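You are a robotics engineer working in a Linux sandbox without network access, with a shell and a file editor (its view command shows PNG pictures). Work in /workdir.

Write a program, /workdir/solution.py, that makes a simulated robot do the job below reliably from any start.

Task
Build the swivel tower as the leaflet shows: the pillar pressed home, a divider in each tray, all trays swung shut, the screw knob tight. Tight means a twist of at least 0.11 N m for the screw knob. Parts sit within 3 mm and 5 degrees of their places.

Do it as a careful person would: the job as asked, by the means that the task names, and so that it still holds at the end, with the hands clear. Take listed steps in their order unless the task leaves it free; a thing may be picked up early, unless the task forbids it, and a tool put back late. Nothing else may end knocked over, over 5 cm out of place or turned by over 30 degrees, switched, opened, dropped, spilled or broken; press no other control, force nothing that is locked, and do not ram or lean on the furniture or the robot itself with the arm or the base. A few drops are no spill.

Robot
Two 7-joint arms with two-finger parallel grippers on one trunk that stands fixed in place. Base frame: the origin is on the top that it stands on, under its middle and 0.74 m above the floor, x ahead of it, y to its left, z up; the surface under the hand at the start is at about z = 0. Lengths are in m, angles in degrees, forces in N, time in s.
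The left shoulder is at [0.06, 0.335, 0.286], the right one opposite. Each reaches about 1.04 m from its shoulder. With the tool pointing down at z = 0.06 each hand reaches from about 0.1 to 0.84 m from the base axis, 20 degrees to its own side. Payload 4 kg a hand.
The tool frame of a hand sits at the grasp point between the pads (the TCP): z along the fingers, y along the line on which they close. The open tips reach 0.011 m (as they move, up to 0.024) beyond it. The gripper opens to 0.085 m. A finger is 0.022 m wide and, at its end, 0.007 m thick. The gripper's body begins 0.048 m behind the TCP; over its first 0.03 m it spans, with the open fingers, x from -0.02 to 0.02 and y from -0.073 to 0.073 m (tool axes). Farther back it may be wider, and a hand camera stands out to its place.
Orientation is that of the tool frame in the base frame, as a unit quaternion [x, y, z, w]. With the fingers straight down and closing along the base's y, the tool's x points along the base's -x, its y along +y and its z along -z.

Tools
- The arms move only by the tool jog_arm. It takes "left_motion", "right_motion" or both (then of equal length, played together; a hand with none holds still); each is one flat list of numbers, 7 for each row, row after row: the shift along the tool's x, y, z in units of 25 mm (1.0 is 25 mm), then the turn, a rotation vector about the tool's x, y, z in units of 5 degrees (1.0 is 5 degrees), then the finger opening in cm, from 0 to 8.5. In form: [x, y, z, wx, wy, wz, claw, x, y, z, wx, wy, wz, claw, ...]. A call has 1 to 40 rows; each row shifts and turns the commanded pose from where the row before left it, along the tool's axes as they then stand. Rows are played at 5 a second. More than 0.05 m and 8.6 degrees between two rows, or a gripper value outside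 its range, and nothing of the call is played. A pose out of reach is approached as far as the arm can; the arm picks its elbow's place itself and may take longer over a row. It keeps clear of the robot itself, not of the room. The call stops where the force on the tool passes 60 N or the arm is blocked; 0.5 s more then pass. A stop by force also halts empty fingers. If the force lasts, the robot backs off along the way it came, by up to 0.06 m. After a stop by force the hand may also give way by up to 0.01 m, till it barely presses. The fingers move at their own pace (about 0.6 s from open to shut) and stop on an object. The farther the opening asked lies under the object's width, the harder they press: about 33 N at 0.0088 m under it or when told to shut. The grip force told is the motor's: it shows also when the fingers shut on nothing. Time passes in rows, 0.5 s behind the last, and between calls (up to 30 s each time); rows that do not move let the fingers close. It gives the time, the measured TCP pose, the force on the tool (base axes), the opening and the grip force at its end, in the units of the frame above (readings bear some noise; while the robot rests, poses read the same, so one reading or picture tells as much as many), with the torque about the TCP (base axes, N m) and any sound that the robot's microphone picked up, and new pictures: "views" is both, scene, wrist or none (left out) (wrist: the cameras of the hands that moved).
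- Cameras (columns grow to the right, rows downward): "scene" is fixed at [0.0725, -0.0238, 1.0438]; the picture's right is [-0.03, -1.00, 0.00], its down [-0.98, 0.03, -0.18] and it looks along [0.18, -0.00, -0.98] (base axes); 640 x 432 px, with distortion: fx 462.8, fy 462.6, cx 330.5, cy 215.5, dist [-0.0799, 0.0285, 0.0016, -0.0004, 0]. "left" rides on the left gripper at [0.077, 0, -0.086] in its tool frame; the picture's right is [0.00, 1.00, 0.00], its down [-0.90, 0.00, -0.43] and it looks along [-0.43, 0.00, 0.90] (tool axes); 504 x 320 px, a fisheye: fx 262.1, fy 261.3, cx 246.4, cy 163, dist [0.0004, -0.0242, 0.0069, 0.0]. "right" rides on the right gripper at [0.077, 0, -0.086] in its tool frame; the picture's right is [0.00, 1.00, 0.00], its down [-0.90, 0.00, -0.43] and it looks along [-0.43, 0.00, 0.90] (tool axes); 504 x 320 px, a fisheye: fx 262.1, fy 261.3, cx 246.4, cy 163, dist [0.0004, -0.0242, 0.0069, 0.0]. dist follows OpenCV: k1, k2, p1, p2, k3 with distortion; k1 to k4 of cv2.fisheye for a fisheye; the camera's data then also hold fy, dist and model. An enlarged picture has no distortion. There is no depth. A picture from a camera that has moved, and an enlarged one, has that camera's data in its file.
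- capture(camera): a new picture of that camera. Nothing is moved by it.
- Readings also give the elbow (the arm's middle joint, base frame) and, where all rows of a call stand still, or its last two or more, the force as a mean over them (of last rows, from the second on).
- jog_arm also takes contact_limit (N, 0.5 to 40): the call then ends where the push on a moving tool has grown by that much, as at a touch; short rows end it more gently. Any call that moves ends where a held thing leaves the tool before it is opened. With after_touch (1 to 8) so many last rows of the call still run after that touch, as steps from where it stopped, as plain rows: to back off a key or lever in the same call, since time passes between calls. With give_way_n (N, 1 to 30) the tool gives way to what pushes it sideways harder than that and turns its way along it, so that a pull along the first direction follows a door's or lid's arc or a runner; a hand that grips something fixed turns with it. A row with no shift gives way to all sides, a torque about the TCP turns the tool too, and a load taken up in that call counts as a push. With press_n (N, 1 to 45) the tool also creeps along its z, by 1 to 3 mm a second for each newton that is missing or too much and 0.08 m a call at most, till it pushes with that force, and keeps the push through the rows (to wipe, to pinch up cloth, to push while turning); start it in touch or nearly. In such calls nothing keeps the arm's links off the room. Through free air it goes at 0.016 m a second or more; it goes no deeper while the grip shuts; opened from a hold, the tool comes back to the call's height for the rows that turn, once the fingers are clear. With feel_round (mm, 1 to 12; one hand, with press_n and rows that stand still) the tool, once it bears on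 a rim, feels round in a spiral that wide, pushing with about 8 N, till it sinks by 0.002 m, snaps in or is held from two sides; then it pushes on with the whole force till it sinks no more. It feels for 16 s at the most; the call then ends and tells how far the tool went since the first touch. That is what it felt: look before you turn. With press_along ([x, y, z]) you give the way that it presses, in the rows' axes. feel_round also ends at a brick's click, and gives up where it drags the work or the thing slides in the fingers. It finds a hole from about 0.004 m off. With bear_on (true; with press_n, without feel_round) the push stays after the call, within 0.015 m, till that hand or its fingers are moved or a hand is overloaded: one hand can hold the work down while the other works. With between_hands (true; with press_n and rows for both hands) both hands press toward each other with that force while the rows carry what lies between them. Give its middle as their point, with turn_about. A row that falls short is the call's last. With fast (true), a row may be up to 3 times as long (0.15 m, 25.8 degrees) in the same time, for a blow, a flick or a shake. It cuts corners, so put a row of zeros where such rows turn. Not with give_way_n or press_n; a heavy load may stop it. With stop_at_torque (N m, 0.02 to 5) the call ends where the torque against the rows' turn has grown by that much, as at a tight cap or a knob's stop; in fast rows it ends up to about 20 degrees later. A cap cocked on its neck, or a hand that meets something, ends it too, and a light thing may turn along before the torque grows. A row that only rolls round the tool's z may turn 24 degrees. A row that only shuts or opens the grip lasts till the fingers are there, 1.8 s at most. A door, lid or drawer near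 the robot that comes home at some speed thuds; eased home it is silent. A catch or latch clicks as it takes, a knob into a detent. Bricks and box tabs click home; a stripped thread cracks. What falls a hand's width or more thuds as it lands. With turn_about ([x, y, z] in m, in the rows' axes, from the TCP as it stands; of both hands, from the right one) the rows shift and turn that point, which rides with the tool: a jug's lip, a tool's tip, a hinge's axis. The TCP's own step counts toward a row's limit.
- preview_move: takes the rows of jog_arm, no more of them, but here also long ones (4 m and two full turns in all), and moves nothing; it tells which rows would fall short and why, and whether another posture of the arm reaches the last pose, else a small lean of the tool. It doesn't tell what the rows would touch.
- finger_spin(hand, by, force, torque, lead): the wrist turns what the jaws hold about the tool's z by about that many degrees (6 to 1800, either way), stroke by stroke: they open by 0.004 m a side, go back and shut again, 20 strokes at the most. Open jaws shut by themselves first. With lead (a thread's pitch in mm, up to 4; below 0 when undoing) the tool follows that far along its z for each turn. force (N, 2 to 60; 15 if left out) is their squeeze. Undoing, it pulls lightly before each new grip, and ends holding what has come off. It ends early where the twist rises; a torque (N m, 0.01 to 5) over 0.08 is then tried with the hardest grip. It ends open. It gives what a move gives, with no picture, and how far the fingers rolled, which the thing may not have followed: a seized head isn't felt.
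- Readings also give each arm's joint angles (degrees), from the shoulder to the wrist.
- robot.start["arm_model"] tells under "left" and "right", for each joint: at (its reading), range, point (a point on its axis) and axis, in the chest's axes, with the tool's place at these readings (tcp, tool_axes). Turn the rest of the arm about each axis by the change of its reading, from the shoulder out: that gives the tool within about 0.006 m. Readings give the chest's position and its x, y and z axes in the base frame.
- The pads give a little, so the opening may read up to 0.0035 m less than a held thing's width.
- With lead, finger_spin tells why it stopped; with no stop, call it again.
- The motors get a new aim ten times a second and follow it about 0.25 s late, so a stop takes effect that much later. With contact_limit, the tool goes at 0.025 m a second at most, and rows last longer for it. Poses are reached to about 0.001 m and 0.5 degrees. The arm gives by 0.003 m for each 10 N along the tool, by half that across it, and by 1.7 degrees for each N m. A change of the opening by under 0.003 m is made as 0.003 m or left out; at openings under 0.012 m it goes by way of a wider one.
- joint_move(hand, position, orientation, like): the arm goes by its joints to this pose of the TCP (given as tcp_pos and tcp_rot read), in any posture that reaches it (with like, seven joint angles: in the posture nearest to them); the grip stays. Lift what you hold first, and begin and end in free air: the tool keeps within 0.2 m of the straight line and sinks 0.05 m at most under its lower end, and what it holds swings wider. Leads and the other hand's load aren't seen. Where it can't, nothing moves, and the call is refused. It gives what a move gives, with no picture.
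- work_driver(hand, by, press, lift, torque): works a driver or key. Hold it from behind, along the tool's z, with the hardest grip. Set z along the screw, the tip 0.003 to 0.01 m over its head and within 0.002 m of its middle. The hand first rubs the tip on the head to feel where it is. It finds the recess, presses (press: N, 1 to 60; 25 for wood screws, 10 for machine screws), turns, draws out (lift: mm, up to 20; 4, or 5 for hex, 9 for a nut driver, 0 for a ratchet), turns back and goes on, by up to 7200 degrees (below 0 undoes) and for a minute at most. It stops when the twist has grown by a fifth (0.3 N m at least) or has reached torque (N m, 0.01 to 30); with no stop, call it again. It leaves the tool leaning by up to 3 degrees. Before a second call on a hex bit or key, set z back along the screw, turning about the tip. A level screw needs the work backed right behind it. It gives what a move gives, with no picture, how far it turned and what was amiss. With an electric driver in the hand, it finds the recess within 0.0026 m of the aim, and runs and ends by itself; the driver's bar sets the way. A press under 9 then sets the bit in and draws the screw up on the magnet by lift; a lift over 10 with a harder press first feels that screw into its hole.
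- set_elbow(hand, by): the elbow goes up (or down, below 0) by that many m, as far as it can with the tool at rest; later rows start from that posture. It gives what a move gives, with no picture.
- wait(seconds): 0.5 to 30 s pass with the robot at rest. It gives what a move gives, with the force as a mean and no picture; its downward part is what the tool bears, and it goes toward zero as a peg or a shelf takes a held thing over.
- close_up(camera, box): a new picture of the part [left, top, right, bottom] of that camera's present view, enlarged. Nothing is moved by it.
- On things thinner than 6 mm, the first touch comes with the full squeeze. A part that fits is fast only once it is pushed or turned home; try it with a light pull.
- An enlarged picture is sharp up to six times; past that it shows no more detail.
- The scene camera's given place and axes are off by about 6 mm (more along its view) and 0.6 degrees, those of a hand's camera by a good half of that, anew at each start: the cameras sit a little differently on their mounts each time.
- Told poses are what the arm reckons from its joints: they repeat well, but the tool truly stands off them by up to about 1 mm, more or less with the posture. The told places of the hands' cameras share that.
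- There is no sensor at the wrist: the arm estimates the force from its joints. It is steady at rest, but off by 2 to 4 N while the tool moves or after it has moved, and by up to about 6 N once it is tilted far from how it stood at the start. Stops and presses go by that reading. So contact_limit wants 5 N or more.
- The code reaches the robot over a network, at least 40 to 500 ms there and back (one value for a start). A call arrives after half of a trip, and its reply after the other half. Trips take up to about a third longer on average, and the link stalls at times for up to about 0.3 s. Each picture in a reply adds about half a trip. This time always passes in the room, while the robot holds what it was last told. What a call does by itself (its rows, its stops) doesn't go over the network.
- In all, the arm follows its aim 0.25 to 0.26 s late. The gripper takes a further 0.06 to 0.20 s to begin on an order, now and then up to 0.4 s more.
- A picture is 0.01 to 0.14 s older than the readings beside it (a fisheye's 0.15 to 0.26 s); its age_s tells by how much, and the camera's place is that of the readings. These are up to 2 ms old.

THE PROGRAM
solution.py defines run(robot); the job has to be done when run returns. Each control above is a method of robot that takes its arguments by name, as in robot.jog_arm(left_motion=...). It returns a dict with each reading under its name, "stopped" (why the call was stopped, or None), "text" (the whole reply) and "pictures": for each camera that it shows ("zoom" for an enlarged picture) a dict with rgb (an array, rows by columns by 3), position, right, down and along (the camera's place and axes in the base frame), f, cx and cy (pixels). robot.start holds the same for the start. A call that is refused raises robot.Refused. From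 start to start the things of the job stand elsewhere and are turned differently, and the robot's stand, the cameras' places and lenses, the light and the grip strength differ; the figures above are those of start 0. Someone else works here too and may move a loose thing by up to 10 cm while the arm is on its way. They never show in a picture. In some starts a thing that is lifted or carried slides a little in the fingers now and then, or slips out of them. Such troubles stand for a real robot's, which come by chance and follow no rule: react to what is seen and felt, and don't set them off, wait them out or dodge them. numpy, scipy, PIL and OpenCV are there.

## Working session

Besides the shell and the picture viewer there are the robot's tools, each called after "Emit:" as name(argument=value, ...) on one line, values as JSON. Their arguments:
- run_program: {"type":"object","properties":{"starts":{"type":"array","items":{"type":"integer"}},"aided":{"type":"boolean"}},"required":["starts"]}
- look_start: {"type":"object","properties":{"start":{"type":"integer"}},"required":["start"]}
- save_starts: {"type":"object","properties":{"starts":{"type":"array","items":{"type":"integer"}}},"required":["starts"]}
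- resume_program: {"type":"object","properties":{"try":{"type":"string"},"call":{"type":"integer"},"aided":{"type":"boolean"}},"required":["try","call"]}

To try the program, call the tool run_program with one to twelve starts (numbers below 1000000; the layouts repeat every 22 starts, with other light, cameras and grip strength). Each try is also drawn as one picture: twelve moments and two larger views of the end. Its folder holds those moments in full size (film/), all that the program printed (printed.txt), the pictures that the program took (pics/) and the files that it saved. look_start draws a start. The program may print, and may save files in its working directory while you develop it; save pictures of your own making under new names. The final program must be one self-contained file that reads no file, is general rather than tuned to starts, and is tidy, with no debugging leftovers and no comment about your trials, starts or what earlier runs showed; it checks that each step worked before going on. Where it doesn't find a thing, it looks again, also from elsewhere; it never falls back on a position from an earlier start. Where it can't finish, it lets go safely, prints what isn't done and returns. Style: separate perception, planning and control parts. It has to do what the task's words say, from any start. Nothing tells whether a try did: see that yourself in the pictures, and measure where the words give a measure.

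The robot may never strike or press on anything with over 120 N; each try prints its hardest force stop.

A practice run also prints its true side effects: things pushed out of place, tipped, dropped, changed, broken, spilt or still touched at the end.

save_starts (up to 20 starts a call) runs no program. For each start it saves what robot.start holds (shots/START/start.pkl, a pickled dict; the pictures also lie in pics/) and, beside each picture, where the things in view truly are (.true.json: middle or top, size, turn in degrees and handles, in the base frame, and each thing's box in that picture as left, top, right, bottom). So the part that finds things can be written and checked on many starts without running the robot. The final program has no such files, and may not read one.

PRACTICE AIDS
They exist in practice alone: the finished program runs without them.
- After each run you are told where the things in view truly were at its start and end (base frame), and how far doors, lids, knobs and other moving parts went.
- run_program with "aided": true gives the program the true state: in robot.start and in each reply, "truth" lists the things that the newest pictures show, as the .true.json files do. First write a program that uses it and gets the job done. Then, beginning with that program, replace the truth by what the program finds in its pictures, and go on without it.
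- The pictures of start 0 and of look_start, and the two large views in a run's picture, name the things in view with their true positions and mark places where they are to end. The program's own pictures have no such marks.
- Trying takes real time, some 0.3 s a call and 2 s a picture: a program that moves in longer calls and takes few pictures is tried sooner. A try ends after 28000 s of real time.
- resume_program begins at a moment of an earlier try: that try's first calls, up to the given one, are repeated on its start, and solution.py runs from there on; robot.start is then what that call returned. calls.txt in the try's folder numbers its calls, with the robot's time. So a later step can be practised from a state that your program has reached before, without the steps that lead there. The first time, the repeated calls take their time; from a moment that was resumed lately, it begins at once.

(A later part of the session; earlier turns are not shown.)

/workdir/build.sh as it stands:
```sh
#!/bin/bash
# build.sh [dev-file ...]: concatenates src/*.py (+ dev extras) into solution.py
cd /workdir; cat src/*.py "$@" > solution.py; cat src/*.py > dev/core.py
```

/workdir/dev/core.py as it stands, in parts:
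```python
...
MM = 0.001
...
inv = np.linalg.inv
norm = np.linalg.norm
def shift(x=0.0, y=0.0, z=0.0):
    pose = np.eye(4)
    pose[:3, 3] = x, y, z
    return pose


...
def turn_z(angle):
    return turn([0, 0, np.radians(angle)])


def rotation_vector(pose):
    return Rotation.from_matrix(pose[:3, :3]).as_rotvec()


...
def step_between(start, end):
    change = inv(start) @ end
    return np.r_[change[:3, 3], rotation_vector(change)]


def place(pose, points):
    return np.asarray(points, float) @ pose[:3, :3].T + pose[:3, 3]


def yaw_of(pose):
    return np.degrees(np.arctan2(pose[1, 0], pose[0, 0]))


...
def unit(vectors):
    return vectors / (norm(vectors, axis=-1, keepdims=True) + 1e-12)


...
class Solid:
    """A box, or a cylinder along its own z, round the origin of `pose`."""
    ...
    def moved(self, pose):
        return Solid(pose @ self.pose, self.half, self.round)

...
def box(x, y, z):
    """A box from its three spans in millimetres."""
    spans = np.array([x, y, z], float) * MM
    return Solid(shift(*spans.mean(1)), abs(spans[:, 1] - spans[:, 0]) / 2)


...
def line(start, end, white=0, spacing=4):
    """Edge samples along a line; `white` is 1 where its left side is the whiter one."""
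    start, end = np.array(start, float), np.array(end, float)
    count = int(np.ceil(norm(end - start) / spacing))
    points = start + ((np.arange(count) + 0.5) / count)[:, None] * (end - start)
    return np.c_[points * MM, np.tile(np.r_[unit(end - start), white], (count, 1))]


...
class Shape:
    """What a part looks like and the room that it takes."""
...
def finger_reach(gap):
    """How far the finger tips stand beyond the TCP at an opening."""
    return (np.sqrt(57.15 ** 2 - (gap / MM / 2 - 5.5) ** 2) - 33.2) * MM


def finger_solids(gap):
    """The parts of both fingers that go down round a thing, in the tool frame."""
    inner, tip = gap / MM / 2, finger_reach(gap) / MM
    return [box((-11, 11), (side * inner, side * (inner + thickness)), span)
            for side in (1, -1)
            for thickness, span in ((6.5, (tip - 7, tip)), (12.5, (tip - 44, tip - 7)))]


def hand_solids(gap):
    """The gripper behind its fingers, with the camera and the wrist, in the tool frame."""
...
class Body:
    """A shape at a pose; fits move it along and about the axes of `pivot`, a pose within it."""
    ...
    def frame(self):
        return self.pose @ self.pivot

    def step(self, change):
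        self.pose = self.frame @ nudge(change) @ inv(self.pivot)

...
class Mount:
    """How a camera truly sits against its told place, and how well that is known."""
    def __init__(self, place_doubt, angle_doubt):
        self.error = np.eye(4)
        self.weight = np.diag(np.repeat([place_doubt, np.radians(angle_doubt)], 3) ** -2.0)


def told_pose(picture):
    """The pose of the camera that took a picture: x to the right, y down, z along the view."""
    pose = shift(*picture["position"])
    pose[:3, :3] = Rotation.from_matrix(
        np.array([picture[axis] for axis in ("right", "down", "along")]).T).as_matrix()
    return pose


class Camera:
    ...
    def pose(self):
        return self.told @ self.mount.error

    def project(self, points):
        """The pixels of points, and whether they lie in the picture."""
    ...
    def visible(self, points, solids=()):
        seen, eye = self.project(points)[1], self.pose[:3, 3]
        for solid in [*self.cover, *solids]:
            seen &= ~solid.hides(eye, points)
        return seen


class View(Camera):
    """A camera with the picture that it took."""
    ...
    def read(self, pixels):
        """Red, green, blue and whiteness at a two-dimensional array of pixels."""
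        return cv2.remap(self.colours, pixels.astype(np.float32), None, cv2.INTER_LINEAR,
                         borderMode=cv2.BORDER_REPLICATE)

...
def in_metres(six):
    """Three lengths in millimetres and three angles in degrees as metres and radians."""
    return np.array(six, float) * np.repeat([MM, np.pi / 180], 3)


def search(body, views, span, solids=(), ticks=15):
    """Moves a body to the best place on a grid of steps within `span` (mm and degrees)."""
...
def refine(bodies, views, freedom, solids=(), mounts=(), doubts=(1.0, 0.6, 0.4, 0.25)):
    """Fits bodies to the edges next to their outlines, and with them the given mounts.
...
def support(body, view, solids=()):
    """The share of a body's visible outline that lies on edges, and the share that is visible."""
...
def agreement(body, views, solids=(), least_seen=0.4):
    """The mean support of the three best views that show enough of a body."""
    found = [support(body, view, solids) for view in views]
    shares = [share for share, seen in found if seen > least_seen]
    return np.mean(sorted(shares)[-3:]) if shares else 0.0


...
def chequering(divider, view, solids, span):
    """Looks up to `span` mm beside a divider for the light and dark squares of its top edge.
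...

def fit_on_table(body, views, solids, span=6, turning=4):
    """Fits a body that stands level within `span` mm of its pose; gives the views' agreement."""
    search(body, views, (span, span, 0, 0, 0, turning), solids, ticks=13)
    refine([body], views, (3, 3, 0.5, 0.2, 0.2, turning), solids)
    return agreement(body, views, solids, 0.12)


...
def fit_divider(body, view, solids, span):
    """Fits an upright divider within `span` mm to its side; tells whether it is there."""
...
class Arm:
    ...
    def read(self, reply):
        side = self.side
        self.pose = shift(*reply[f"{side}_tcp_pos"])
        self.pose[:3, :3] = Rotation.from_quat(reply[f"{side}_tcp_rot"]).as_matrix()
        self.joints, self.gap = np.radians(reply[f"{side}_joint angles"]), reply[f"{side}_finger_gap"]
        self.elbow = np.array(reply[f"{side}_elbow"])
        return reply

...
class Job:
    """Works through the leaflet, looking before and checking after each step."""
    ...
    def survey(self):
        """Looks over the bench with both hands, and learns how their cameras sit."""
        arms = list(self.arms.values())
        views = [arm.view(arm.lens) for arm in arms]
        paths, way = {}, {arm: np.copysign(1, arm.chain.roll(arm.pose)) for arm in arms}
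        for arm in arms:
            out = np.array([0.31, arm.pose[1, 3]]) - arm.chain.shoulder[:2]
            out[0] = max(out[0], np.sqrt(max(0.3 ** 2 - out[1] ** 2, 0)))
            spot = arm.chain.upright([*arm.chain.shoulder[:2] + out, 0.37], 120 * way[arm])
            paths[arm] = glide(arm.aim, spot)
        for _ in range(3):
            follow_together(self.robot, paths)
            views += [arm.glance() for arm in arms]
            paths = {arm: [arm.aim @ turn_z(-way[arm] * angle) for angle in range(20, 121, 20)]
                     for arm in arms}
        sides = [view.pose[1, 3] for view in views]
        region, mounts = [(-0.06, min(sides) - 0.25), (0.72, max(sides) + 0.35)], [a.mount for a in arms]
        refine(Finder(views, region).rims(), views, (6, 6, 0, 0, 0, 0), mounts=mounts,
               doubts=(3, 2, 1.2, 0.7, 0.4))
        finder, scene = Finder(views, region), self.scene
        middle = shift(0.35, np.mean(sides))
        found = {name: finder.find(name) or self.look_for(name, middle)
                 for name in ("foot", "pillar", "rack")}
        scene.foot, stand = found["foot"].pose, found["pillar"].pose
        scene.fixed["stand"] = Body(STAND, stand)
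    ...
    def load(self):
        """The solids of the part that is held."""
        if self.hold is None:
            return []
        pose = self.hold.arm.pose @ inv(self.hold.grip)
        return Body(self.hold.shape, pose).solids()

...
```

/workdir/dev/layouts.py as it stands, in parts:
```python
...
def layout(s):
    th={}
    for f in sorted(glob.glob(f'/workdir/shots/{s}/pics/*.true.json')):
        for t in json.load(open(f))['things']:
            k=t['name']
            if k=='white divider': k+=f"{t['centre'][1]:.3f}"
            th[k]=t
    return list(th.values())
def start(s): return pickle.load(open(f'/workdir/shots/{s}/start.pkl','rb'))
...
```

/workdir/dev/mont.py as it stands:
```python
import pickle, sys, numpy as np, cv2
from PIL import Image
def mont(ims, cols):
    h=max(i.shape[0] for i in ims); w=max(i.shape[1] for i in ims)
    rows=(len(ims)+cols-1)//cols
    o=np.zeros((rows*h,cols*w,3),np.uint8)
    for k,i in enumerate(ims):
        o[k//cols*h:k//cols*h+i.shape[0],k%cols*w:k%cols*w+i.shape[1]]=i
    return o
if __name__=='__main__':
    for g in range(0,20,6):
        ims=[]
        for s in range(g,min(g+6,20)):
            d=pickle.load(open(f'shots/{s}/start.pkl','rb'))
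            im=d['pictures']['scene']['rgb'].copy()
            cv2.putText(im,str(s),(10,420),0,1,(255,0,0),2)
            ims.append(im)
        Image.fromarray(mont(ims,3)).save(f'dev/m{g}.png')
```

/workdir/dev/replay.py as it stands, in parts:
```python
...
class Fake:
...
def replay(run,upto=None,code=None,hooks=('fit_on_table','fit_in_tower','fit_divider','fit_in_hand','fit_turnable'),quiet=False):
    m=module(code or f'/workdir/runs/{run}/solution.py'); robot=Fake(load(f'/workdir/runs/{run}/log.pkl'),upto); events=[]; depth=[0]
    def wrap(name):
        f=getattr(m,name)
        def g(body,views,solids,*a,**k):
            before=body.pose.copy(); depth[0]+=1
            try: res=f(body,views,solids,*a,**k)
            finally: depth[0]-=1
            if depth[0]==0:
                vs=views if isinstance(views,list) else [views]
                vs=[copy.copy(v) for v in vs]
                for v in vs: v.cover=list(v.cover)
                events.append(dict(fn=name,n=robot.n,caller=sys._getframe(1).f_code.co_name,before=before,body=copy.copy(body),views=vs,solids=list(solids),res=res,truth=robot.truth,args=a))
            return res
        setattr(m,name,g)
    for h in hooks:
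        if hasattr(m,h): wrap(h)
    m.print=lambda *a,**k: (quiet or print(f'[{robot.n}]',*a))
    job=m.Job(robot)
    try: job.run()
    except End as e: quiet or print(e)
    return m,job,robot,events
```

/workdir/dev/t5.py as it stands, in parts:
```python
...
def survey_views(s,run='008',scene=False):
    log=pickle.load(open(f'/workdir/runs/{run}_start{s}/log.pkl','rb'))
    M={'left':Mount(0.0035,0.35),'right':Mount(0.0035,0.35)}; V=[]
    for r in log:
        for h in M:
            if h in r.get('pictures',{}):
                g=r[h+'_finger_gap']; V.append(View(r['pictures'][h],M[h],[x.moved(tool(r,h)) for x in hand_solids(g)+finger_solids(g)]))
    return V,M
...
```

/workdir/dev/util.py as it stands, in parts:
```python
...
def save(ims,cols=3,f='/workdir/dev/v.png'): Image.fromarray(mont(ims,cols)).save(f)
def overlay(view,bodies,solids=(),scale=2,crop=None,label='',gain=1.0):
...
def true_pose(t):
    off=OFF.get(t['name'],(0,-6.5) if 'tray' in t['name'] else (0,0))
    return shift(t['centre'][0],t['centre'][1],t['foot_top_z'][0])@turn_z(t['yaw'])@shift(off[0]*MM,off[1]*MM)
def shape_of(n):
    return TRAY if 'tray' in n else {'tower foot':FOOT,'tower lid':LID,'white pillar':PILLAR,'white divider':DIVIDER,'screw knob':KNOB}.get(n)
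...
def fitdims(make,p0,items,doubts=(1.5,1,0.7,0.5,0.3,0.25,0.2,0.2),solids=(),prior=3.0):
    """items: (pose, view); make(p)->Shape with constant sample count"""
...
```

```bash
cd /workdir/dev; cat t5.py | head -30; cat layouts.py; cat > t15.py <<'E'
from t5 import *
import replay as rp
def pads(gap,tip=None,t=7.5,L=37.5,w=11,inn=0):
    inner=gap/MM/2+inn; tip=finger_reach(gap)/MM if tip is None else tip
    e=[]
    for s in (1,-1):
        a,b=s*inner,s*(inner+t)
        e+=[line((w,a,tip),(w,b,tip),spacing=1),line((w,a,tip),(-w,a,tip),spacing=2),line((-w,a,tip),(-w,a,tip-L),spacing=2),line((w,b,tip),(w,b,tip-L),spacing=2),line((w,a,tip-L),(w,b,tip-L),spacing=1)]
    return Shape(e,[])
def tool(r,side):
    T=shift(*r[side+'_tcp_pos']); T[:3,:3]=Rotation.from_quat(r[side+'_tcp_rot']).as_matrix(); return T
def in_tool(v,T):
    w=View(v.picture,v.mount); w.told=inv(T)@v.told; return w
if __name__=='__main__':
    ims=[]
    for s in range(0,6):
        r=start(s)
        for side in ('left','right'):
            m=Mount(3*MM,0.35); v=in_tool(View(r['pictures'][side],m),tool(r,side)); b=Body(pads(r[side+'_finger_gap']),shift())
            search(b,[v],(6,6,6,0,0,0),ticks=13); m.error=inv(v.told)@inv(b.pose)@v.told; b.pose=shift()
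            refine([b],[v],(0,)*6,mounts=[m])
            print(s,side,(m.error[:3,3]/MM).round(1),np.degrees(rotation_vector(m.error)).round(2),round(support(b,v)[0],2))
            ims.append(overlay(v,[b],scale=2,gain=1.4)[340:640,180:810])
    save(ims,3)
E
python3 t15.py
```

```text
from util import *
from layouts import layout
import colorsys
def tool(r,h):
    P=shift(*r[h+'_tcp_pos']); P[:3,:3]=Rotation.from_quat(r[h+'_tcp_rot']).as_matrix(); return P
def survey_views(s,run='008',scene=False):
    log=pickle.load(open(f'/workdir/runs/{run}_start{s}/log.pkl','rb'))
    M={'left':Mount(0.0035,0.35),'right':Mount(0.0035,0.35)}; V=[]
    for r in log:
        for h in M:
            if h in r.get('pictures',{}):
                g=r[h+'_finger_gap']; V.append(View(r['pictures'][h],M[h],[x.moved(tool(r,h)) for x in hand_solids(g)+finger_solids(g)]))
    return V,M
if __name__=='__main__':
  for s in range(1,11):
    V,M=survey_views(s); L=layout(s)
    B={t['name']:Body(shape_of(t['name']),true_pose(t)) for t in L if shape_of(t['name']) and 'divider' not in t['name']}
    P0={k:b.pose for k,b in B.items()}
    use=[b for k,b in B.items() if 'tray' in k or 'foot' in k or 'lid' in k]
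    t0=time.time(); refine(use,V,(3,3,0,0,0,3),mounts=list(M.values()),doubts=(3,2,1.2,0.7,0.4,0.3)); t1=time.time()
    E=np.array([step_between(P0[k],b.pose)/in_metres([1]*6) for k,b in B.items() if any(b is u for u in use)])
    print(s,f'{t1-t0:.1f}s',*[step_between(np.eye(4),m.error)/in_metres([1]*6) for m in M.values()],'rms',np.sqrt((E**2).mean(0))[[0,1,5]])
    ring=arc(20,3)[:,:3]
    o=''
    for k,b in B.items():
        if 'tray' in k: pts=ring
        elif 'knob' in k: pts=arc(8,20,spacing=2)[:,:3]
        elif 'lid' in k: pts=arc(26,7)[:,:3]
        elif 'foot' in k: pts=arc(30,15)[:,:3]
        else: pts=line((0,0,20),(0,0,110))[:,:3]
import json,glob,pickle,numpy as np
def layout(s):
    th={}
    for f in sorted(glob.glob(f'/workdir/shots/{s}/pics/*.true.json')):
        for t in json.load(open(f))['things']:
            k=t['name']
            if k=='white divider': k+=f"{t['centre'][1]:.3f}"
            th[k]=t
    return list(th.values())
def start(s): return pickle.load(open(f'/workdir/shots/{s}/start.pkl','rb'))
if __name__=='__main__':
    for s in range(20):
        L=layout(s); d=start(s)
        o=f"{s:2d} L{np.round(d['left_tcp_pos'],2).tolist()} R{np.round(d['right_tcp_pos'],2).tolist()} "
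        for n in ['white pillar','tower foot','blue','green','yellow','orange','red','tower lid','screw knob','leaflet']:
            t=[t for t in L if t['name'].startswith(n)]
            o+=f"{n.split()[-1][:2]}"+(f"({t[0]['centre'][0]*100:.0f},{t[0]['centre'][1]*100:.0f},{t[0]['yaw']:.0f}) " if t else '(?) ')
        print(o)Traceback (most recent call last):
  File "/workdir/dev/t15.py", line 17, in <module>
    r=start(s)
      ^^^^^
NameError: name 'start' is not defined. Did you mean: 'apart'?
```

View /workdir/dev/v.png

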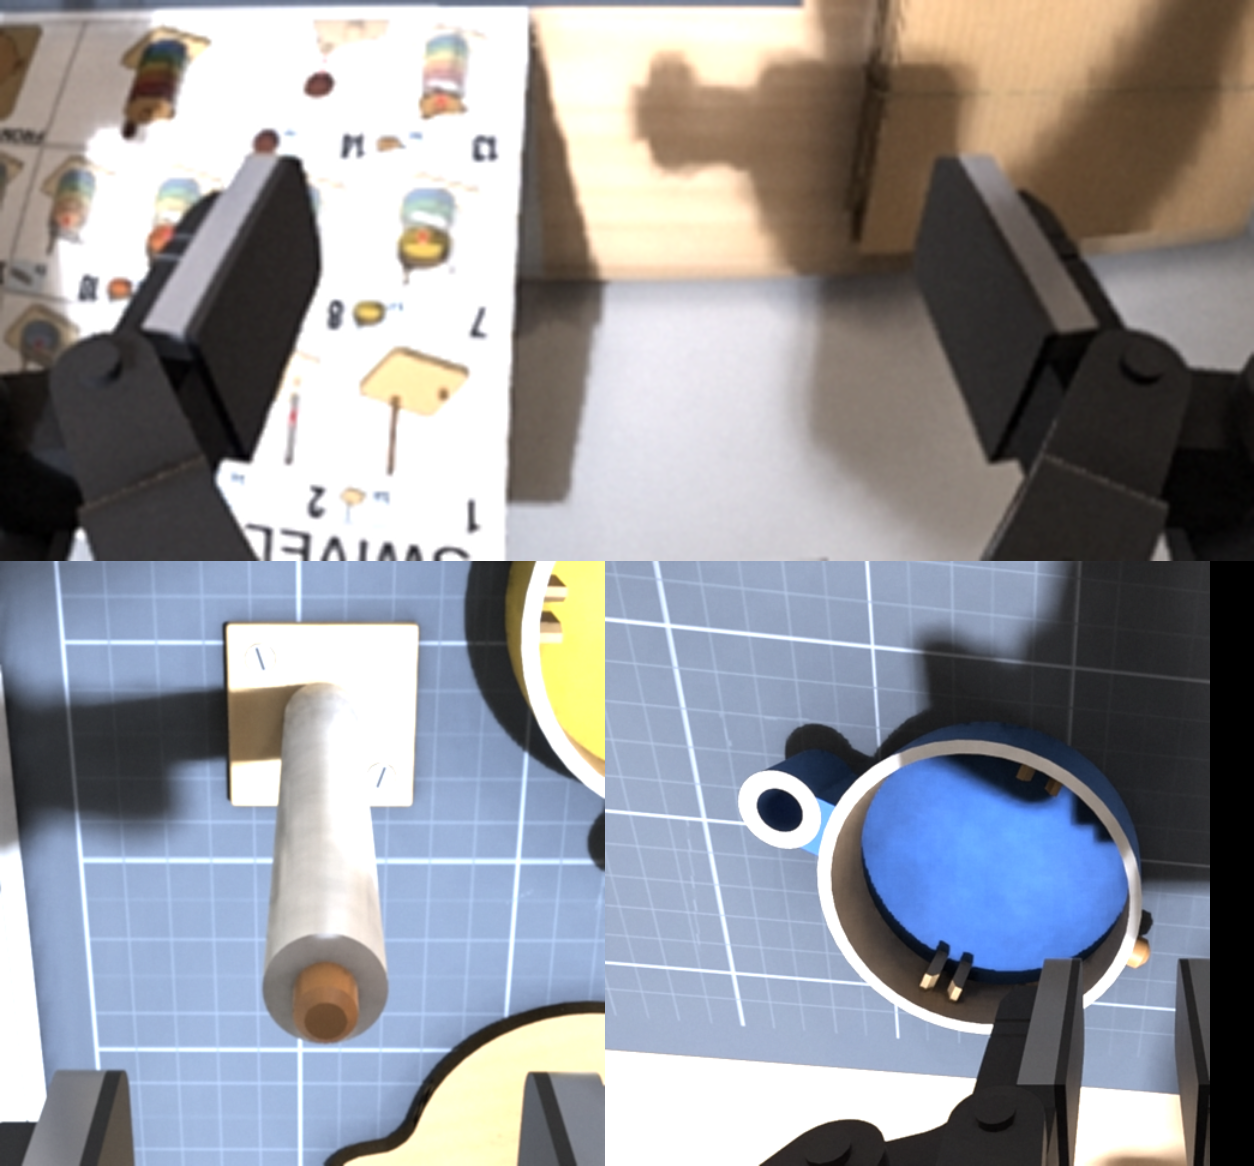

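```bash
cd /workdir/dev; sed -i 's/^import replay as rp/from layouts import start/; s/range(0,6)/range(0,20)/; s/            ims.append/            if s<2: ims.append/; s/save(ims,3)/save(ims,2)/' t15.py; sed -i 's/            print(s,side,.*/            E.append(np.r_[step_between(np.eye(4),m.error)\/in_metres([1]*6),support(b,v)[0]])/; s/^    ims=\[\]/    ims=[]; E=[]/' t15.py; echo "    E=np.array(E); print(E.mean(0),E.std(0),np.sort(E[:,6])[:6],abs(E).max(0))" >> t15.py; python3 t15.py
```

```text
[ 0.411  0.242 -2.146  0.287  0.023 -0.034  0.551] [2.624 2.627 2.971 0.154 0.134 0.175 0.049] [0.386 0.408 0.483 0.511 0.522 0.522] [6.448 6.174 7.361 0.63  0.387 0.55  0.628]
```

View /workdir/dev/v.png

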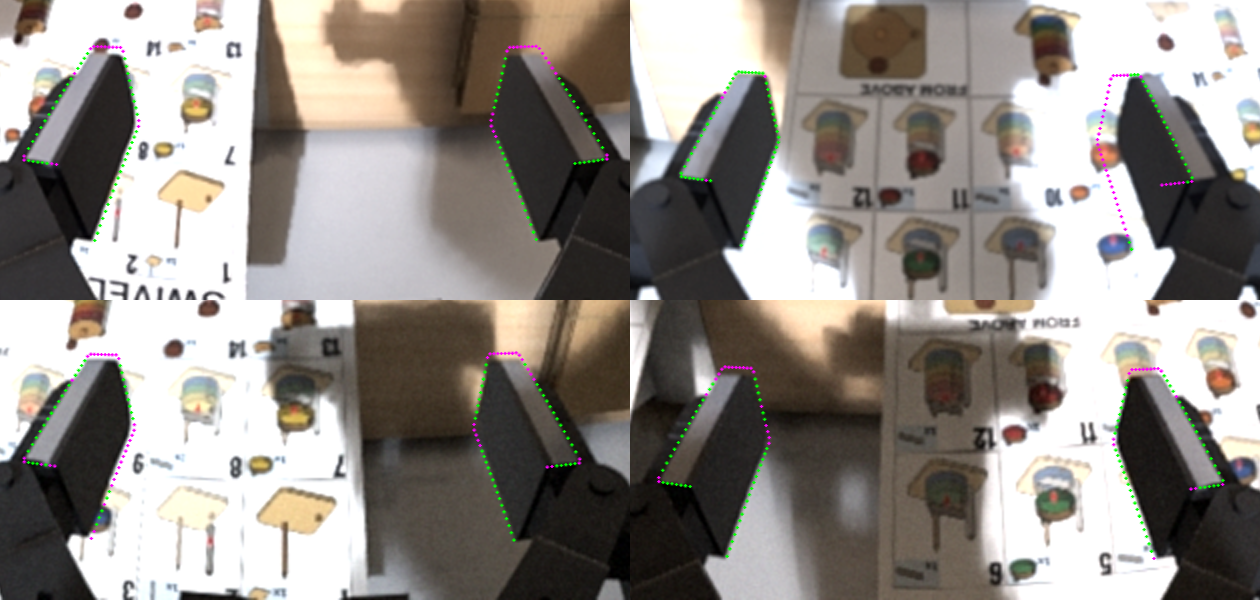

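```bash
cd /workdir/dev; cat > t16.py <<'E'
from t15 import *
import core
def pads2(p):
    tip,t,L,w,inner,back=p; e=[]
    def ln(a,b,n):
        a,b=np.array(a,float),np.array(b,float); return line(a,b,spacing=norm(b-a)/(n-0.5))
    for s in (1,-1):
        a,b=s*inner,s*(inner+t); c=a+s*back; d=b+s*back
        e+=[ln((w,a,tip),(w,b,tip),7),ln((w,a,tip),(-w,a,tip),11),ln((-w,a,tip),(-w,c,tip-L),18),ln((w,b,tip),(w,d,tip-L),18),ln((w,c,tip-L),(w,d,tip-L),7)]
    return Shape(e,[])
data=[]
for s in range(1,11):
    log=pickle.load(open(f'/workdir/runs/008_start{s}/log.pkl','rb'))
    V,M=survey_views(s); L=layout(s)
    use=[Body(shape_of(t['name']),true_pose(t)) for t in L if 'tray' in t['name'] or t['name'] in('tower foot','tower lid')]
    refine(use,V,(0.5,0.5,0,0,0,1),mounts=list(M.values()),doubts=(3,2,1.2,0.7,0.4,0.3))
    for h in M:
        T=[in_tool(View(r['pictures'][h],M[h]),tool(r,h)) for r in log if h in r.get('pictures',{})]
        data.append((s,h,M[h],M[h].error.copy(),T))
p=np.array([9,7.5,35,11,42.5,0.])
for it in range(4):
    items=[]; E=[]
    for s,h,m,e0,T in data:
        m.error=e0.copy(); b=Body(pads2(p),shift())
        search(b,T,(6,6,6,0,0,0),ticks=13); refine([b],T,(3,3,3,0.3,0.3,0.3))
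        E.append(np.r_[step_between(np.eye(4),b.pose)/in_metres([1]*6),agreement(b,T),step_between(np.eye(4),e0)/in_metres([1]*6)])
        items+=[(b.pose,v) for v in T]
    E=np.array(E); print(p,'\n mean',E.mean(0),'\n std ',E.std(0))
    p,sd,w=fitdims(pads2,p,items,doubts=(0.8,0.5,0.3,0.25))
print(p,sd)
pickle.dump(p,open('/tmp/p.pkl','wb'))
E
python3 t16.py
```

```text
[ 9.   7.5 35.  11.  42.5  0. ] 
 mean [-0.369  0.418 -0.476 -0.005 -0.2   -0.028  0.549  0.624  0.674 -1.017 -0.175 -0.001 -0.05 ] 
 std  [0.77  0.517 1.013 0.091 0.176 0.139 0.031 2.432 2.497 3.539 0.2   0.233 0.297]
[10.213  8.172 35.205  9.841 42.553 -0.011] 
 mean [-0.377  0.36  -0.471  0.03  -0.164 -0.017  0.673  0.624  0.674 -1.017 -0.175 -0.001 -0.05 ] 
 std  [0.779 0.528 1.044 0.107 0.132 0.138 0.044 2.432 2.497 3.539 0.2   0.233 0.297]
[10.28   8.284 35.159  9.733 42.548 -0.033] 
 mean [-0.386  0.357 -0.455  0.031 -0.127 -0.018  0.674  0.624  0.674 -1.017 -0.175 -0.001 -0.05 ] 
 std  [0.78  0.53  1.045 0.109 0.129 0.141 0.043 2.432 2.497 3.539 0.2   0.233 0.297]
[10.268  8.298 35.127  9.724 42.548 -0.022] 
 mean [-0.396  0.356 -0.438  0.03  -0.101 -0.02   0.673  0.624  0.674 -1.017 -0.175 -0.001 -0.05 ] 
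 std  [0.782 0.53  1.044 0.11  0.127 0.143 0.043 2.432 2.497 3.539 0.2   0.233 0.297]
[10.26   8.303 35.11   9.724 42.55  -0.014] [0.028 0.026 0.028 0.021 0.012 0.024]
```

```bash
cd /workdir; python3 - <<'E'
import re
def sub(f,a,b,c=1):
    s=open(f).read(); assert s.count(a)>=1,(f,a); open(f,'w').write(s.replace(a,b,c))
sub('src/20_shapes.py','''def finger_solids(gap):''','''def pad_outline(gap):
    """The edges of both pads that the hand's camera sees, in the tool frame."""
    tip, edges = finger_reach(gap) / MM - 0.4, []
    for inner, outer in np.outer((1, -1), gap / MM / 2 + np.array([0, 8.3])):
        corners = [(-10.1, inner, tip - 35.1), (-10.1, inner, tip), (9.3, inner, tip),
                   (9.3, outer, tip), (9.3, outer, tip - 35.1), (9.3, inner, tip - 35.1)]
        edges += [line(start, end, spacing=1.5) for start, end in zip(corners, corners[1:])]
    return Shape(edges, [])


def finger_solids(gap):''')
sub('src/30_perception.py','''** -2.0)


def told_pose''','''** -2.0)

    def pin(self, point, off):
        """Notes that a known point, given in the camera's frame, is seen `off` from its place."""
        self.error = self.error @ shift(*-off)
        lever = np.c_[np.eye(3), np.cross(np.eye(3), point).T]
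        self.weight = self.weight + lever.T @ lever / (0.15 * MM) ** 2


def told_pose''')
sub('src/30_perception.py','''def fit_on_table(''','''def calibrate_on_pads(pictures, eye, mount, gap):
    """Pins a hand camera's mount by where its pictures show the pads; `eye` is its told pose."""
    views = [View(picture, mount) for picture in pictures]
    for view in views:
        view.told = eye
    pads = Body(pad_outline(gap), shift())
    search(pads, views, (9, 9, 9, 0, 0, 0), ticks=19)
    refine([pads], views, (3, 3, 3, 0.3, 0.3, 0.3))
    if agreement(pads, views) > 0.5:
        mount.pin(inv(eye)[:3, 3], pads.pose[:3, 3] @ eye[:3, :3])


def fit_on_table(''')
sub('src/60_job.py','''        sides = [view.pose[1, 3] for view in views]
''','''        for arm in arms:
            pictures = [view.picture for view in views if view.mount is arm.mount]
            calibrate_on_pads(pictures, arm.eye, arm.mount, arm.gap)
        sides = [view.pose[1, 3] for view in views]
''')
E
./build.sh; cd dev; cat > r1.py <<'E'
from util import *; from replay import *
run=sys.argv[1]; m,job,robot,ev=replay(run,int(sys.argv[2]) if len(sys.argv)>2 else None,code='/workdir/dev/core.py' if len(sys.argv)>3 else None)
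print([step_between(np.eye(4),a.mount.error)/in_metres([1]*6) for a in job.arms.values()])
for i,e in enumerate(ev):
    off=inv(e['before'])@e['body'].pose
    print(i,e['n'],e['caller'],round(float(e['res']),2),'move',(off[:3,3]/MM).round(1),np.degrees(rotation_vector(off)).round(1),'at',(e['body'].pose[:3,3]/MM).round(1),round(yaw_of(e['body'].pose),1))
E
python3 r1.py 009_start0 115 new; python3 r1.py 009_start2 30 new
```

```text
diverged at 69: close_up != jog_arm
[array([-1.56 ,  3.866,  4.506, -0.391,  0.299,  0.145]), array([-1.564, -1.888, -1.199, -0.288,  0.081, -0.034])]
0 13 look_again 0.67 move [-0.2  0.8  0.1] [ 0.2  0.1 -0. ] at [ 475.1 -128.1    4.1] 0.0
1 20 sight_tower 0.66 move [-0.9  1.2 -0. ] [ 0.2  0.  -0.5] at [266.7 -61.8  -0. ] 16.2
2 22 measure_hold 0.73 move [ 0.7 -0.5 -0.4] [-0.2  0.   0. ] at [219.  -76.2  38.6] 31.0
3 29 inspect 0.78 move [-0.1 -0.3  0.2] [ 0.   0.1 -0. ] at [218.6 -76.2  14.9] 16.2
4 32 look_again 0.94 move [1.5 0.  0.9] [-0.   0.1  0.2] at [ 275.1 -276.5    0.9] -22.3
5 39 sight_tower 0.68 move [ 2.  -2.  -0.4] [-0.2 -0.2 -0. ] at [268.6 -63.3  -0.4] 16.2
6 41 measure_hold 0.85 move [ 0.9 -0.2  1. ] [-0.3  0.3 -0.2] at [269.8 -63.5 163.5] 15.9
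7 44 measure_hold 0.83 move [-0.   0.2  0.3] [ 0.  -0.1  0.2] at [272.5 -61.  127.3] 21.0
8 50 inspect 0.85 move [ 0.6 -0.6  0.6] [-0.1  0.5  0.2] at [269.2 -63.3  15.5] 16.3
9 52 look_again 1.0 move [-3.  -0.9  0. ] [-0.  -0.   0.1] at [ 477.2 -232.1    8. ] -0.0
10 61 sight_tower 0.66 move [ 0.3 -0.3  0.1] [ 0.1 -0.4 -0.2] at [269.  -63.1   0.1] 15.9
11 63 measure_hold 0.72 move [-1.  -0.1  1.8] [-0.1 -1.5  0.3] at [269.8 -62.1  50.4] -163.8
[24] pillar: the right arm fell short: stopped in row 7 (right hand): the force on the tool changed by as much as was asked; the commanded pose now lies on the row's line, as far along as the tool got
[28] pillar: it is not held as it should be
diverged at 29: close_up != jog_arm
[array([ 3.18 ,  1.449, -1.507, -0.005, -0.155, -0.152]), array([-0.831,  3.845,  2.85 , -0.113,  0.33 ,  0.369])]
0 13 look_again 0.66 move [-0.8  0.3  0.6] [-0.1 -0.   0. ] at [474.4 -31.3   4.6] 0.7
1 20 sight_tower 0.66 move [ 1.3 -0.6 -0.8] [-0.1 -0.1 -0.3] at [204.7  13.9  -0.8] 37.0
2 22 measure_hold 0.79 move [-0.1 -0.4 -0. ] [-0.2 -0.1 -0. ] at [165.  -16.2  39. ] 37.0
```

```bash
cd /workdir/dev; cat > cases.py <<'E'
"""cases(run): fits of a recorded run, with views rebuilt on the present code's mounts."""
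from util import *; from replay import *
import core
def tool(r,h):
    P=shift(*r[h+'_tcp_pos']); P[:3,:3]=Rotation.from_quat(r[h+'_tcp_rot']).as_matrix(); return P
def mounts(run):
    robot=Fake(load(f'/workdir/runs/{run}/log.pkl')); job=core.Job(robot)
    try: job.survey()
    except End as e: print(e)
    return {h:a.mount for h,a in job.arms.items()},job
def conv(s): return Solid(s.pose,s.half,s.round)
def cases(run,upto=None):
    f=f'/tmp/cases_{run}.pkl'
    try: return pickle.load(open(f,'rb'))
    except FileNotFoundError: pass
    M,_=mounts(run); m,job,robot,ev=replay(run,upto,quiet=True); out=[]
    names={getattr(m,k):k for k in ('TRAY','DIVIDER','PILLAR','LID','KNOB','FOOT')}
    for e in ev:
        v=e['views'][0]; h=[k for k,a in job.arms.items() if a.mount is v.mount][0]
        r=next(x[2] for x in robot.log[e['n']::-1] if isinstance(x[2],dict) and h+'_tcp_pos' in x[2])
        out.append(dict(n=e['n'],caller=e['caller'],shape=names.get(e['body'].shape,'tower'),picture=v.picture,mount=M[h],side=h,tool=tool(r,h),gap=r[h+'_finger_gap'],before=e['before'],after=e['body'].pose,pivot=e['body'].pivot,solids=[conv(s) for s in e['solids']],truth=e['truth'],res=e['res']))
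    pickle.dump(out,open(f,'wb')); return out
def view_of(c): return View(c['picture'],c['mount'],[s.moved(c['tool']) for s in hand_solids(c['gap'])+finger_solids(c['gap'])])
def six(a,b): return step_between(a,b)/in_metres([1]*6)
def nearest_truth(c,key,pose):
    T=[true_pose(t) for t in c['truth'] if key in t['name']]
    return min(T,key=lambda p:norm(p[:3,3]-pose[:3,3])) if T else None
E
cat > t17.py <<'E'
from cases import *
for run,upto in (('009_start0',130),('009_start2',30),('009_start5',None),('009_start12',None)):
    C=cases(run,upto)
    for h in ('left','right'):
      E=[]
      for c in C:
        if c['side']==h and c['picture']['rgb'].shape[0]>400:
            v=View(c['picture'],c['mount']); b=Body(pad_outline(c['gap']),c['tool'])
            sh,seen=support(b,v)
            if seen<0.7: continue
            refine([b],[v],(1,1,1,0.2,0.2,0.2),doubts=(0.7,0.5,0.3,0.2)); E.append(np.r_[c['gap']/MM,six(c['tool'],b.pose)[:3],support(b,v)[0]])
      print(run,h); print(np.array(E).round(2).T)
E
python3 t17.py
```

```text
009_start0 left
[[17.9   3.9   3.9  14.   14.    3.1  12.    3.1   3.1 ]
 [-0.79  0.63  0.77 -1.31 -0.25 -0.84 -1.05  0.53  0.57]
 [-0.73  0.18  0.   -0.16 -0.35  0.22 -0.23 -0.07 -0.25]
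 [ 2.78  1.13  1.13  3.35  1.87  0.17  0.01  1.14  1.  ]
 [ 0.67  0.53  0.46  0.56  0.43  0.46  0.5   0.42  0.41]]
009_start0 right
[[16.   25.5   4.5   4.5 ]
 [-0.66 -1.36  0.06  0.01]
 [-0.07 -0.2  -0.01 -0.06]
 [ 0.71  1.05  0.77  1.01]
 [ 0.42  0.55  0.43  0.42]]
009_start2 left
[]
009_start2 right
[[16.1  24.9 ]
 [ 0.02 -0.72]
 [-0.18  0.33]
 [ 0.13  1.01]
 [ 0.44  0.63]]
009_start5 left
[[16.   25.2  18.4   4.4   4.4  13.9 ]
 [-0.18 -1.11 -0.96 -0.61 -0.67 -0.76]
 [-0.05  0.01 -0.19 -0.03  0.11 -0.12]
 [ 0.29  1.28  0.28  0.48  0.53 -0.19]
 [ 0.47  0.56  0.76  0.46  0.44  0.56]]
009_start5 right
[[14.5   3.2   3.2 ]
 [-1.46 -0.81 -0.42]
 [ 0.12  0.36  0.54]
 [ 0.29 -0.2  -0.44]
 [ 0.5   0.38  0.42]]
009_start12 left
[[16.    4.4   4.4  13.9  13.9   3.2  12.1   3.2 ]
 [-2.03 -1.18 -1.43  0.65  0.7  -0.67 -0.99 -0.67]
 [-0.36 -0.16 -0.11 -0.08  0.42  0.44  0.32  0.32]
 [ 1.5   0.98  1.09 -1.59 -1.44  0.05  0.85  1.08]
 [ 0.46  0.45  0.44  0.42  0.49  0.4   0.43  0.49]]
009_start12 right
[[18.4   3.6   3.6 ]
 [-0.71 -0.84 -0.58]
 [ 0.28 -0.4  -0.49]
 [ 1.46  0.16  0.52]
 [ 0.71  0.4   0.41]]
```

```bash
cd /workdir/dev; cat > t18.py <<'E'
from cases import *
ims=[]
for run in ('009_start0','009_start5','009_start12'):
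    for c in cases(run):
        if c['shape']=='DIVIDER':
            v=view_of(c); P=c['after']
            x,y=np.meshgrid(np.arange(-42,42,0.1),np.arange(-3,3,0.1))
            im=v.read(v.project(place(P,np.dstack([x,y,np.full(x.shape,20)])*MM))[0])[...,:3]
            im=np.clip(im*1.5,0,255).astype(np.uint8); im[:4,[50,790]]=(255,0,0)
            cv2.putText(im,f"{run[9:]} {c['n']} {c['caller'][:4]}",(2,56),0,0.4,(255,255,0),1); ims.append(im)
Image.fromarray(np.vstack(ims)).save('v.png'); print(len(ims))
E
python3 t18.py
```

```text
16
```

View /workdir/dev/v.png

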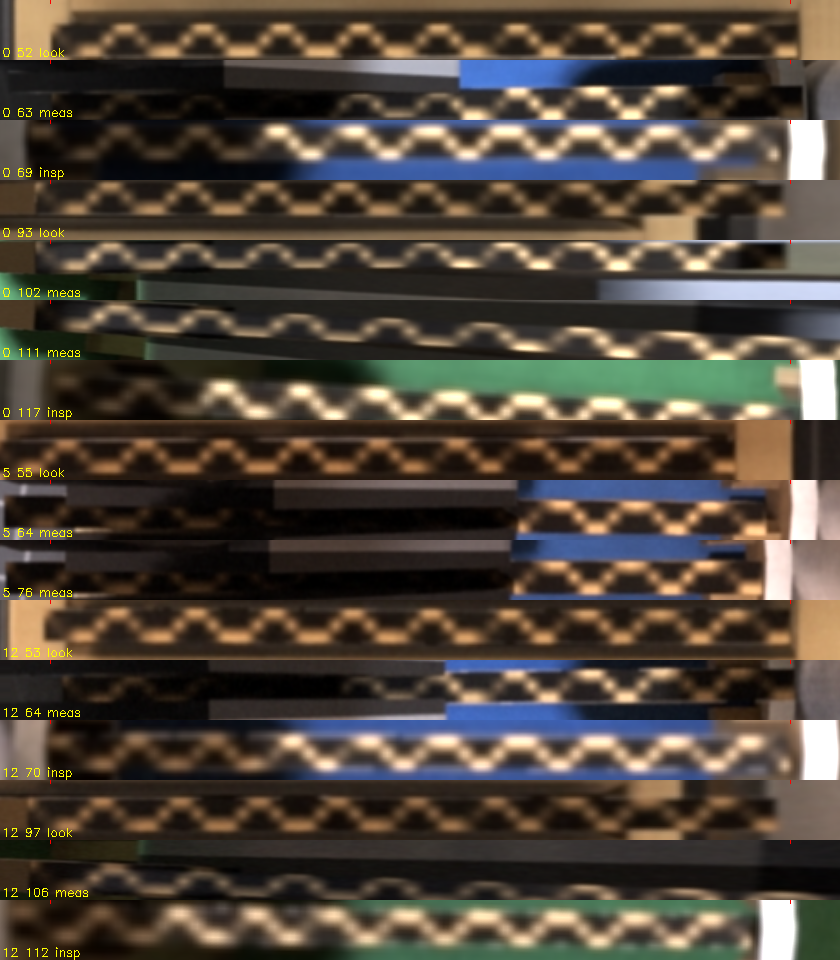

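```bash
cd /workdir; cat > dev/ed.py <<'E'
def sub(f,a,b,c=1):
    f='/workdir/src/'+[x for x in __import__('os').listdir('/workdir/src') if x.startswith(f)][0]
    s=open(f).read(); assert s.count(a)>=1,(f,a); open(f,'w').write(s.replace(a,b,c))
def between(f,a,b,new):
    """replaces from the start of a up to (not including) b"""
    f='/workdir/src/'+[x for x in __import__('os').listdir('/workdir/src') if x.startswith(f)][0]
    s=open(f).read(); i=s.index(a); j=s.index(b,i+len(a)) if b else len(s); open(f,'w').write(s[:i]+new+s[j:])
E
cd dev; python3 - <<'E'
from ed import *
between('20','DIVIDER = Shape(','SLOT_LINES','''
def flute(swing=1.0, aside=0.0, white=0):
    """Edge samples along the wave of corrugated card that shows on a divider's top edge."""
    x, rate = np.arange(-35, 35.1, 1.0), 2 * np.pi / 7.79
    along = unit(np.c_[np.ones(len(x)), swing * rate * np.cos(rate * x), 0 * x])
    points = np.c_[x, swing * np.sin(rate * x), 0 * x + 20] + aside * np.cross([0, 0, 1], along)
    return np.c_[points * MM, along, np.full(len(x), white)]


DIVIDER = Shape(
    [flute(aside=-0.45, white=1), flute(aside=0.45, white=-1)]
    + [line((-37, y, z), (37, y, z)) for y in (-1.5, 1.5) for z in (0, 20)]
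    + [line((x, -1.2, z), (x, 1.2, z), spacing=0.3) for x in (-37, 37) for z in (0, 20)]
    + [line((x, y, 0), (x, y, 20), spacing=2) for x in (-37, 37) for y in (-1.5, 1.5)],
    [box((-37, 37), (-1.5, 1.5), (0, 20))])

''')
between('30','def chequering(','class Plan:','''def match_flute(divider, view, solids, span):
    """Moves a divider within `span` (mm and degrees) to where its flute shows best.

    Gives how plainly the flute shows there, from 0 to 1.
    """
    light, dark = flute()[:, :3], flute(-1)[:, :3]
    crests = (abs(light[:, 1]) > 0.6 * MM) & view.visible(place(divider.pose, light), solids)
    if crests.sum() < 12:
        return 0.0
    axes = [np.linspace(-s, s, 2 * int(np.ceil(s / tick)) + 1)
            for s, tick in zip(span, (1, 0.5, 1, 1, 2, 0.8))]
    steps = in_metres(list(itertools.product(*axes)))[:, None]
    shades = []
    for points in (light, dark):
        points = place(inv(divider.pivot), points[crests])
        moved = place(divider.frame, points + steps[..., :3] + np.cross(steps[..., 3:], points))
        shades.append(np.log(view.read(view.project(moved)[0])[..., :3].mean(2) + 4))
    scores = np.tanh((shades[0] - shades[1]) / 0.4).mean(1)
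    best = np.argmax(scores - 0.02 * ((steps[:, 0] / (in_metres(span) + 1e-9)) ** 2).sum(1))
    divider.step(steps[best, 0])
    return scores[best]


''')
between('30','def fit_divider(','def fit_in_hand','''def fit_divider(body, view, solids, span):
    """Fits a divider within `span` (mm and degrees) of its pose; tells whether it is there."""
    match_flute(body, view, solids, span)
    refine([body], [view], np.array(span) / 2 + 0.1, solids, doubts=(0.5, 0.35, 0.25, 0.15, 0.15))
    return match_flute(body, view, solids, (0,) * 6) > 0.5


''')
E
cd ..; ./build.sh; cd dev; cat > t19.py <<'E'
from cases import *
ims=[]; items=[]
for run in ('009_start0','009_start5','009_start12'):
    for c in cases(run):
        if c['shape']=='DIVIDER':
            v=view_of(c); b=Body(DIVIDER,c['before'],c['pivot'])
            span={'look_again':(4,9,0,0,0,1.6),'measure_hold':(6,1,4,0,10,0.8),'inspect':(2,3,4,0,0,4.8)}[c['caller']]
            t0=time.time(); fit_divider(b,v,c['solids'],span); sc=match_flute(b,v,c['solids'],(0,)*6)
            T=nearest_truth(c,'divider',b.pose); T=T if abs(wrap(yaw_of(T)-yaw_of(b.pose)))<90 else T@turn_z(180)
            print(run[9:],c['n'],c['caller'][:4],f'{sc:.2f} {support(b,v,c["solids"])[0]:.2f} {time.time()-t0:.1f}s','move',six(c['before'],b.pose).round(1),'vs truth',six(T,b.pose).round(1)[[0,1,2,5]], 'tool y',round((inv(c['tool'])@b.frame)[1,3]/MM,1) if 'meas' in c['caller'] else '')
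            if 'meas' in c['caller']: ims.append(overlay(v,[b],c['solids'],scale=1.25,gain=1.5,label=f"{run[9:]} {c['n']}")[:,215:415])
            items.append((b.pose,v,c['solids']))
save(ims,8)
E
python3 t19.py
```

```text
0 52 look 0.99 0.45 0.1s move [ 4.2 -0.9 -0.   0.   0.  -0.3] vs truth [ 4.4  0.9 -0.  -0.4] tool y 
0 63 meas 0.93 0.36 0.4s move [ 1.5 -0.1 -1.1  0.  -0.6 -0. ] vs truth [ 1.8  0.4 -0.4 -0.2] tool y 0.1
0 69 insp 0.73 0.19 0.2s move [-0.3 -3.2  1.7  0.  -0.  -1.3] vs truth [ 2.6 -2.1  0.2 -1.3] tool y 
0 93 look 0.99 0.44 0.1s move [ 3.6 -1.  -0.  -0.   0.  -0.1] vs truth [ 3.7  0.7 -0.  -0.2] tool y 
0 102 meas 0.98 0.46 0.4s move [-2.3 -0.3  1.8 -0.   0.5  0. ] vs truth [-1.  -0.5  1.7  0.3] tool y -0.3
0 111 meas 0.88 0.48 0.3s move [-0.4 -1.6 -2.5  0.1 -1.9 -0.3] vs truth [ 0.2 -0.6 -3.   0.4] tool y -1.6
0 117 insp 0.98 0.45 0.2s move [-2.9  0.9 -0.2  0.  -0.   2.7] vs truth [-1.7  0.3 -0.1  0.1] tool y 
5 55 look 0.98 0.41 0.1s move [ 2.3  0.4 -0.  -0.   0.  -0.3] vs truth [ 1.9 -0.6 -0.  -0.4] tool y 
5 64 meas 0.61 0.32 0.4s move [-3.   0.3 -0.6  0.2  1.1 -0.3] vs truth [ 1.6  0.2 -0.2 -0.8] tool y -0.2
5 76 meas 0.57 0.31 0.4s move [ 0.2  0.6  2.3 -0.2  0.6  0.4] vs truth [ 2.1  1.2  1.3 -0.1] tool y -0.6
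12 53 look 0.99 0.40 0.1s move [ 2.3 -1.5 -0.  -0.  -0.  -0.5] vs truth [ 2.1 -2.1 -0.  -0.5] tool y 
12 64 meas 0.83 0.34 0.4s move [ 3.4 -0.7  0.3 -0.1 -1.5  0.1] vs truth [ 3.1 -1.3  0.5 -0.2] tool y 0.7
12 70 insp 0.53 0.25 0.2s move [-1.6 -1.9  1.7  0.  -0.  -1.4] vs truth [ 0.5 -0.7  2.1 -0.9] tool y 
12 97 look 0.99 0.40 0.1s move [ 3.3  0.8  0.   0.   0.  -0.3] vs truth [ 3.1  0.2  0.  -0.3] tool y 
12 106 meas 0.42 0.18 0.4s move [-2.3  0.2  0.7  0.2 -0.1 -0.4] vs truth [-0.3  0.   0.4  0. ] tool y 0.2
12 112 insp 0.95 0.42 0.2s move [ 2.6 -0.2 -2.1  0.   0.   0.7] vs truth [ 3.7 -1.1 -0.9 -0.8] tool y 
```

```bash
cd /workdir; sed -i 's|x, rate = np.arange(-35, 35.1, 1.0), 2 \* np.pi / 7.79|x, rate = np.arange(-35, 35.1, 1.0), -2 * np.pi / 7.79|' src/20_shapes.py; ./build.sh; cd dev; cat >> t19.py <<'E'
def make(p):
    per,A,w,ph,L,H,T=p; x=np.arange(-35,35.1,1.0); rate=-2*np.pi/per
    def fl(aside,white):
        along=unit(np.c_[np.ones(len(x)),A*rate*np.cos(rate*(x-ph)),0*x]); pts=np.c_[x,A*np.sin(rate*(x-ph)),0*x+20]+aside*np.cross([0,0,1],along)
        return np.c_[pts*MM,along,np.full(len(x),white)]
    def ln(a,b,n):
        a,b=np.array(a,float),np.array(b,float); return line(a,b,spacing=norm(b-a)/(n-0.5))
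    return Shape([fl(-w,1),fl(w,-1)]+[ln((-L,y,z),(L,y,z),19) for y in (-T,T) for z in (20-H,20)]+[ln((x,-1.2,z),(x,1.2,z),8) for x in (-L,L) for z in (20-H,20)]+[ln((x,y,20-H),(x,y,20),10) for x in (-L,L) for y in (-T,T)],[box((-L,L),(-T,T),(20-H,20))])
print(fitdims(make,[7.79,1,0.45,0,37,20,1.5],[(p,v) for p,v,s in items],doubts=(0.4,0.3,0.2,0.15,0.15),prior=1)[:2])
E
python3 t19.py
```

```text
0 52 look 0.99 0.47 0.1s move [ 0.5 -0.9 -0.  -0.  -0.  -0.1] vs truth [ 0.6  0.9 -0.  -0.3] tool y 
0 63 meas 0.94 0.39 0.4s move [-2.6 -0.1 -1.4  0.  -0.2 -0. ] vs truth [-2.3  0.4 -0.8 -0.2] tool y 0.1
0 69 insp 0.99 0.47 0.2s move [ 0.3 -1.5 -0.3  0.   0.  -0.7] vs truth [ 3.2 -0.4 -1.8 -0.7] tool y 
0 93 look 0.99 0.48 0.1s move [-0.2 -1.  -0.  -0.   0.  -0. ] vs truth [-0.1  0.8 -0.  -0.2] tool y 
0 102 meas 0.97 0.52 0.3s move [-3.7 -0.3  0.7 -0.  -0.3 -0. ] vs truth [-2.4 -0.5  0.6  0.3] tool y -0.3
0 111 meas 0.48 0.43 0.2s move [ 1.1 -1.3 -0.7 -0.2 -1.7  0.5] vs truth [ 1.7 -0.3 -1.2  1.2] tool y -1.3
0 117 insp 0.99 0.47 0.1s move [ 1.2  1.1  0.3  0.  -0.   2.7] vs truth [2.4 0.3 0.4 0.1] tool y 
5 55 look 0.98 0.42 0.1s move [-1.4  0.5 -0.   0.  -0.  -0.2] vs truth [-1.9 -0.5 -0.  -0.3] tool y 
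5 64 meas 0.55 0.34 0.3s move [-6.8  0.2 -1.9  0.1  0.6 -0.1] vs truth [-2.3  0.2 -1.4 -0.6] tool y -0.2
5 76 meas 0.57 0.32 0.4s move [-4.1  0.5  1.  -0.2  1.7  0.5] vs truth [-2.3  1.1  0.   0. ] tool y -0.6
12 53 look 0.99 0.42 0.1s move [-1.3 -1.5 -0.  -0.  -0.  -0.3] vs truth [-1.6 -2.  -0.  -0.3] tool y 
12 64 meas 0.88 0.36 0.3s move [-1.6 -0.7 -1.8 -0.1  1.1  0.3] vs truth [-2.  -1.2 -1.6 -0.1] tool y 0.7
12 70 insp 0.99 0.45 0.1s move [-0.8 -0.4 -1.7 -0.   0.  -0.7] vs truth [ 1.3  0.8 -1.3 -0.2] tool y 
12 97 look 0.99 0.44 0.1s move [-0.5  0.8 -0.  -0.   0.  -0.2] vs truth [-0.7  0.3 -0.  -0.3] tool y 
12 106 meas 0.43 0.18 0.3s move [-0.7  0.1  1.8  0.2  0.1 -0.4] vs truth [ 1.3 -0.   1.4  0. ] tool y 0.1
12 112 insp 0.97 0.41 0.1s move [ 0.6 -0.2  0.6  0.   0.   0.9] vs truth [ 1.7 -1.1  1.8 -0.6] tool y 
(array([ 7.77 ,  1.193,  0.567, -0.051, 36.917, 20.096,  1.606]), array([0.008, 0.014, 0.01 , 0.02 , 0.031, 0.151, 0.013]))
```

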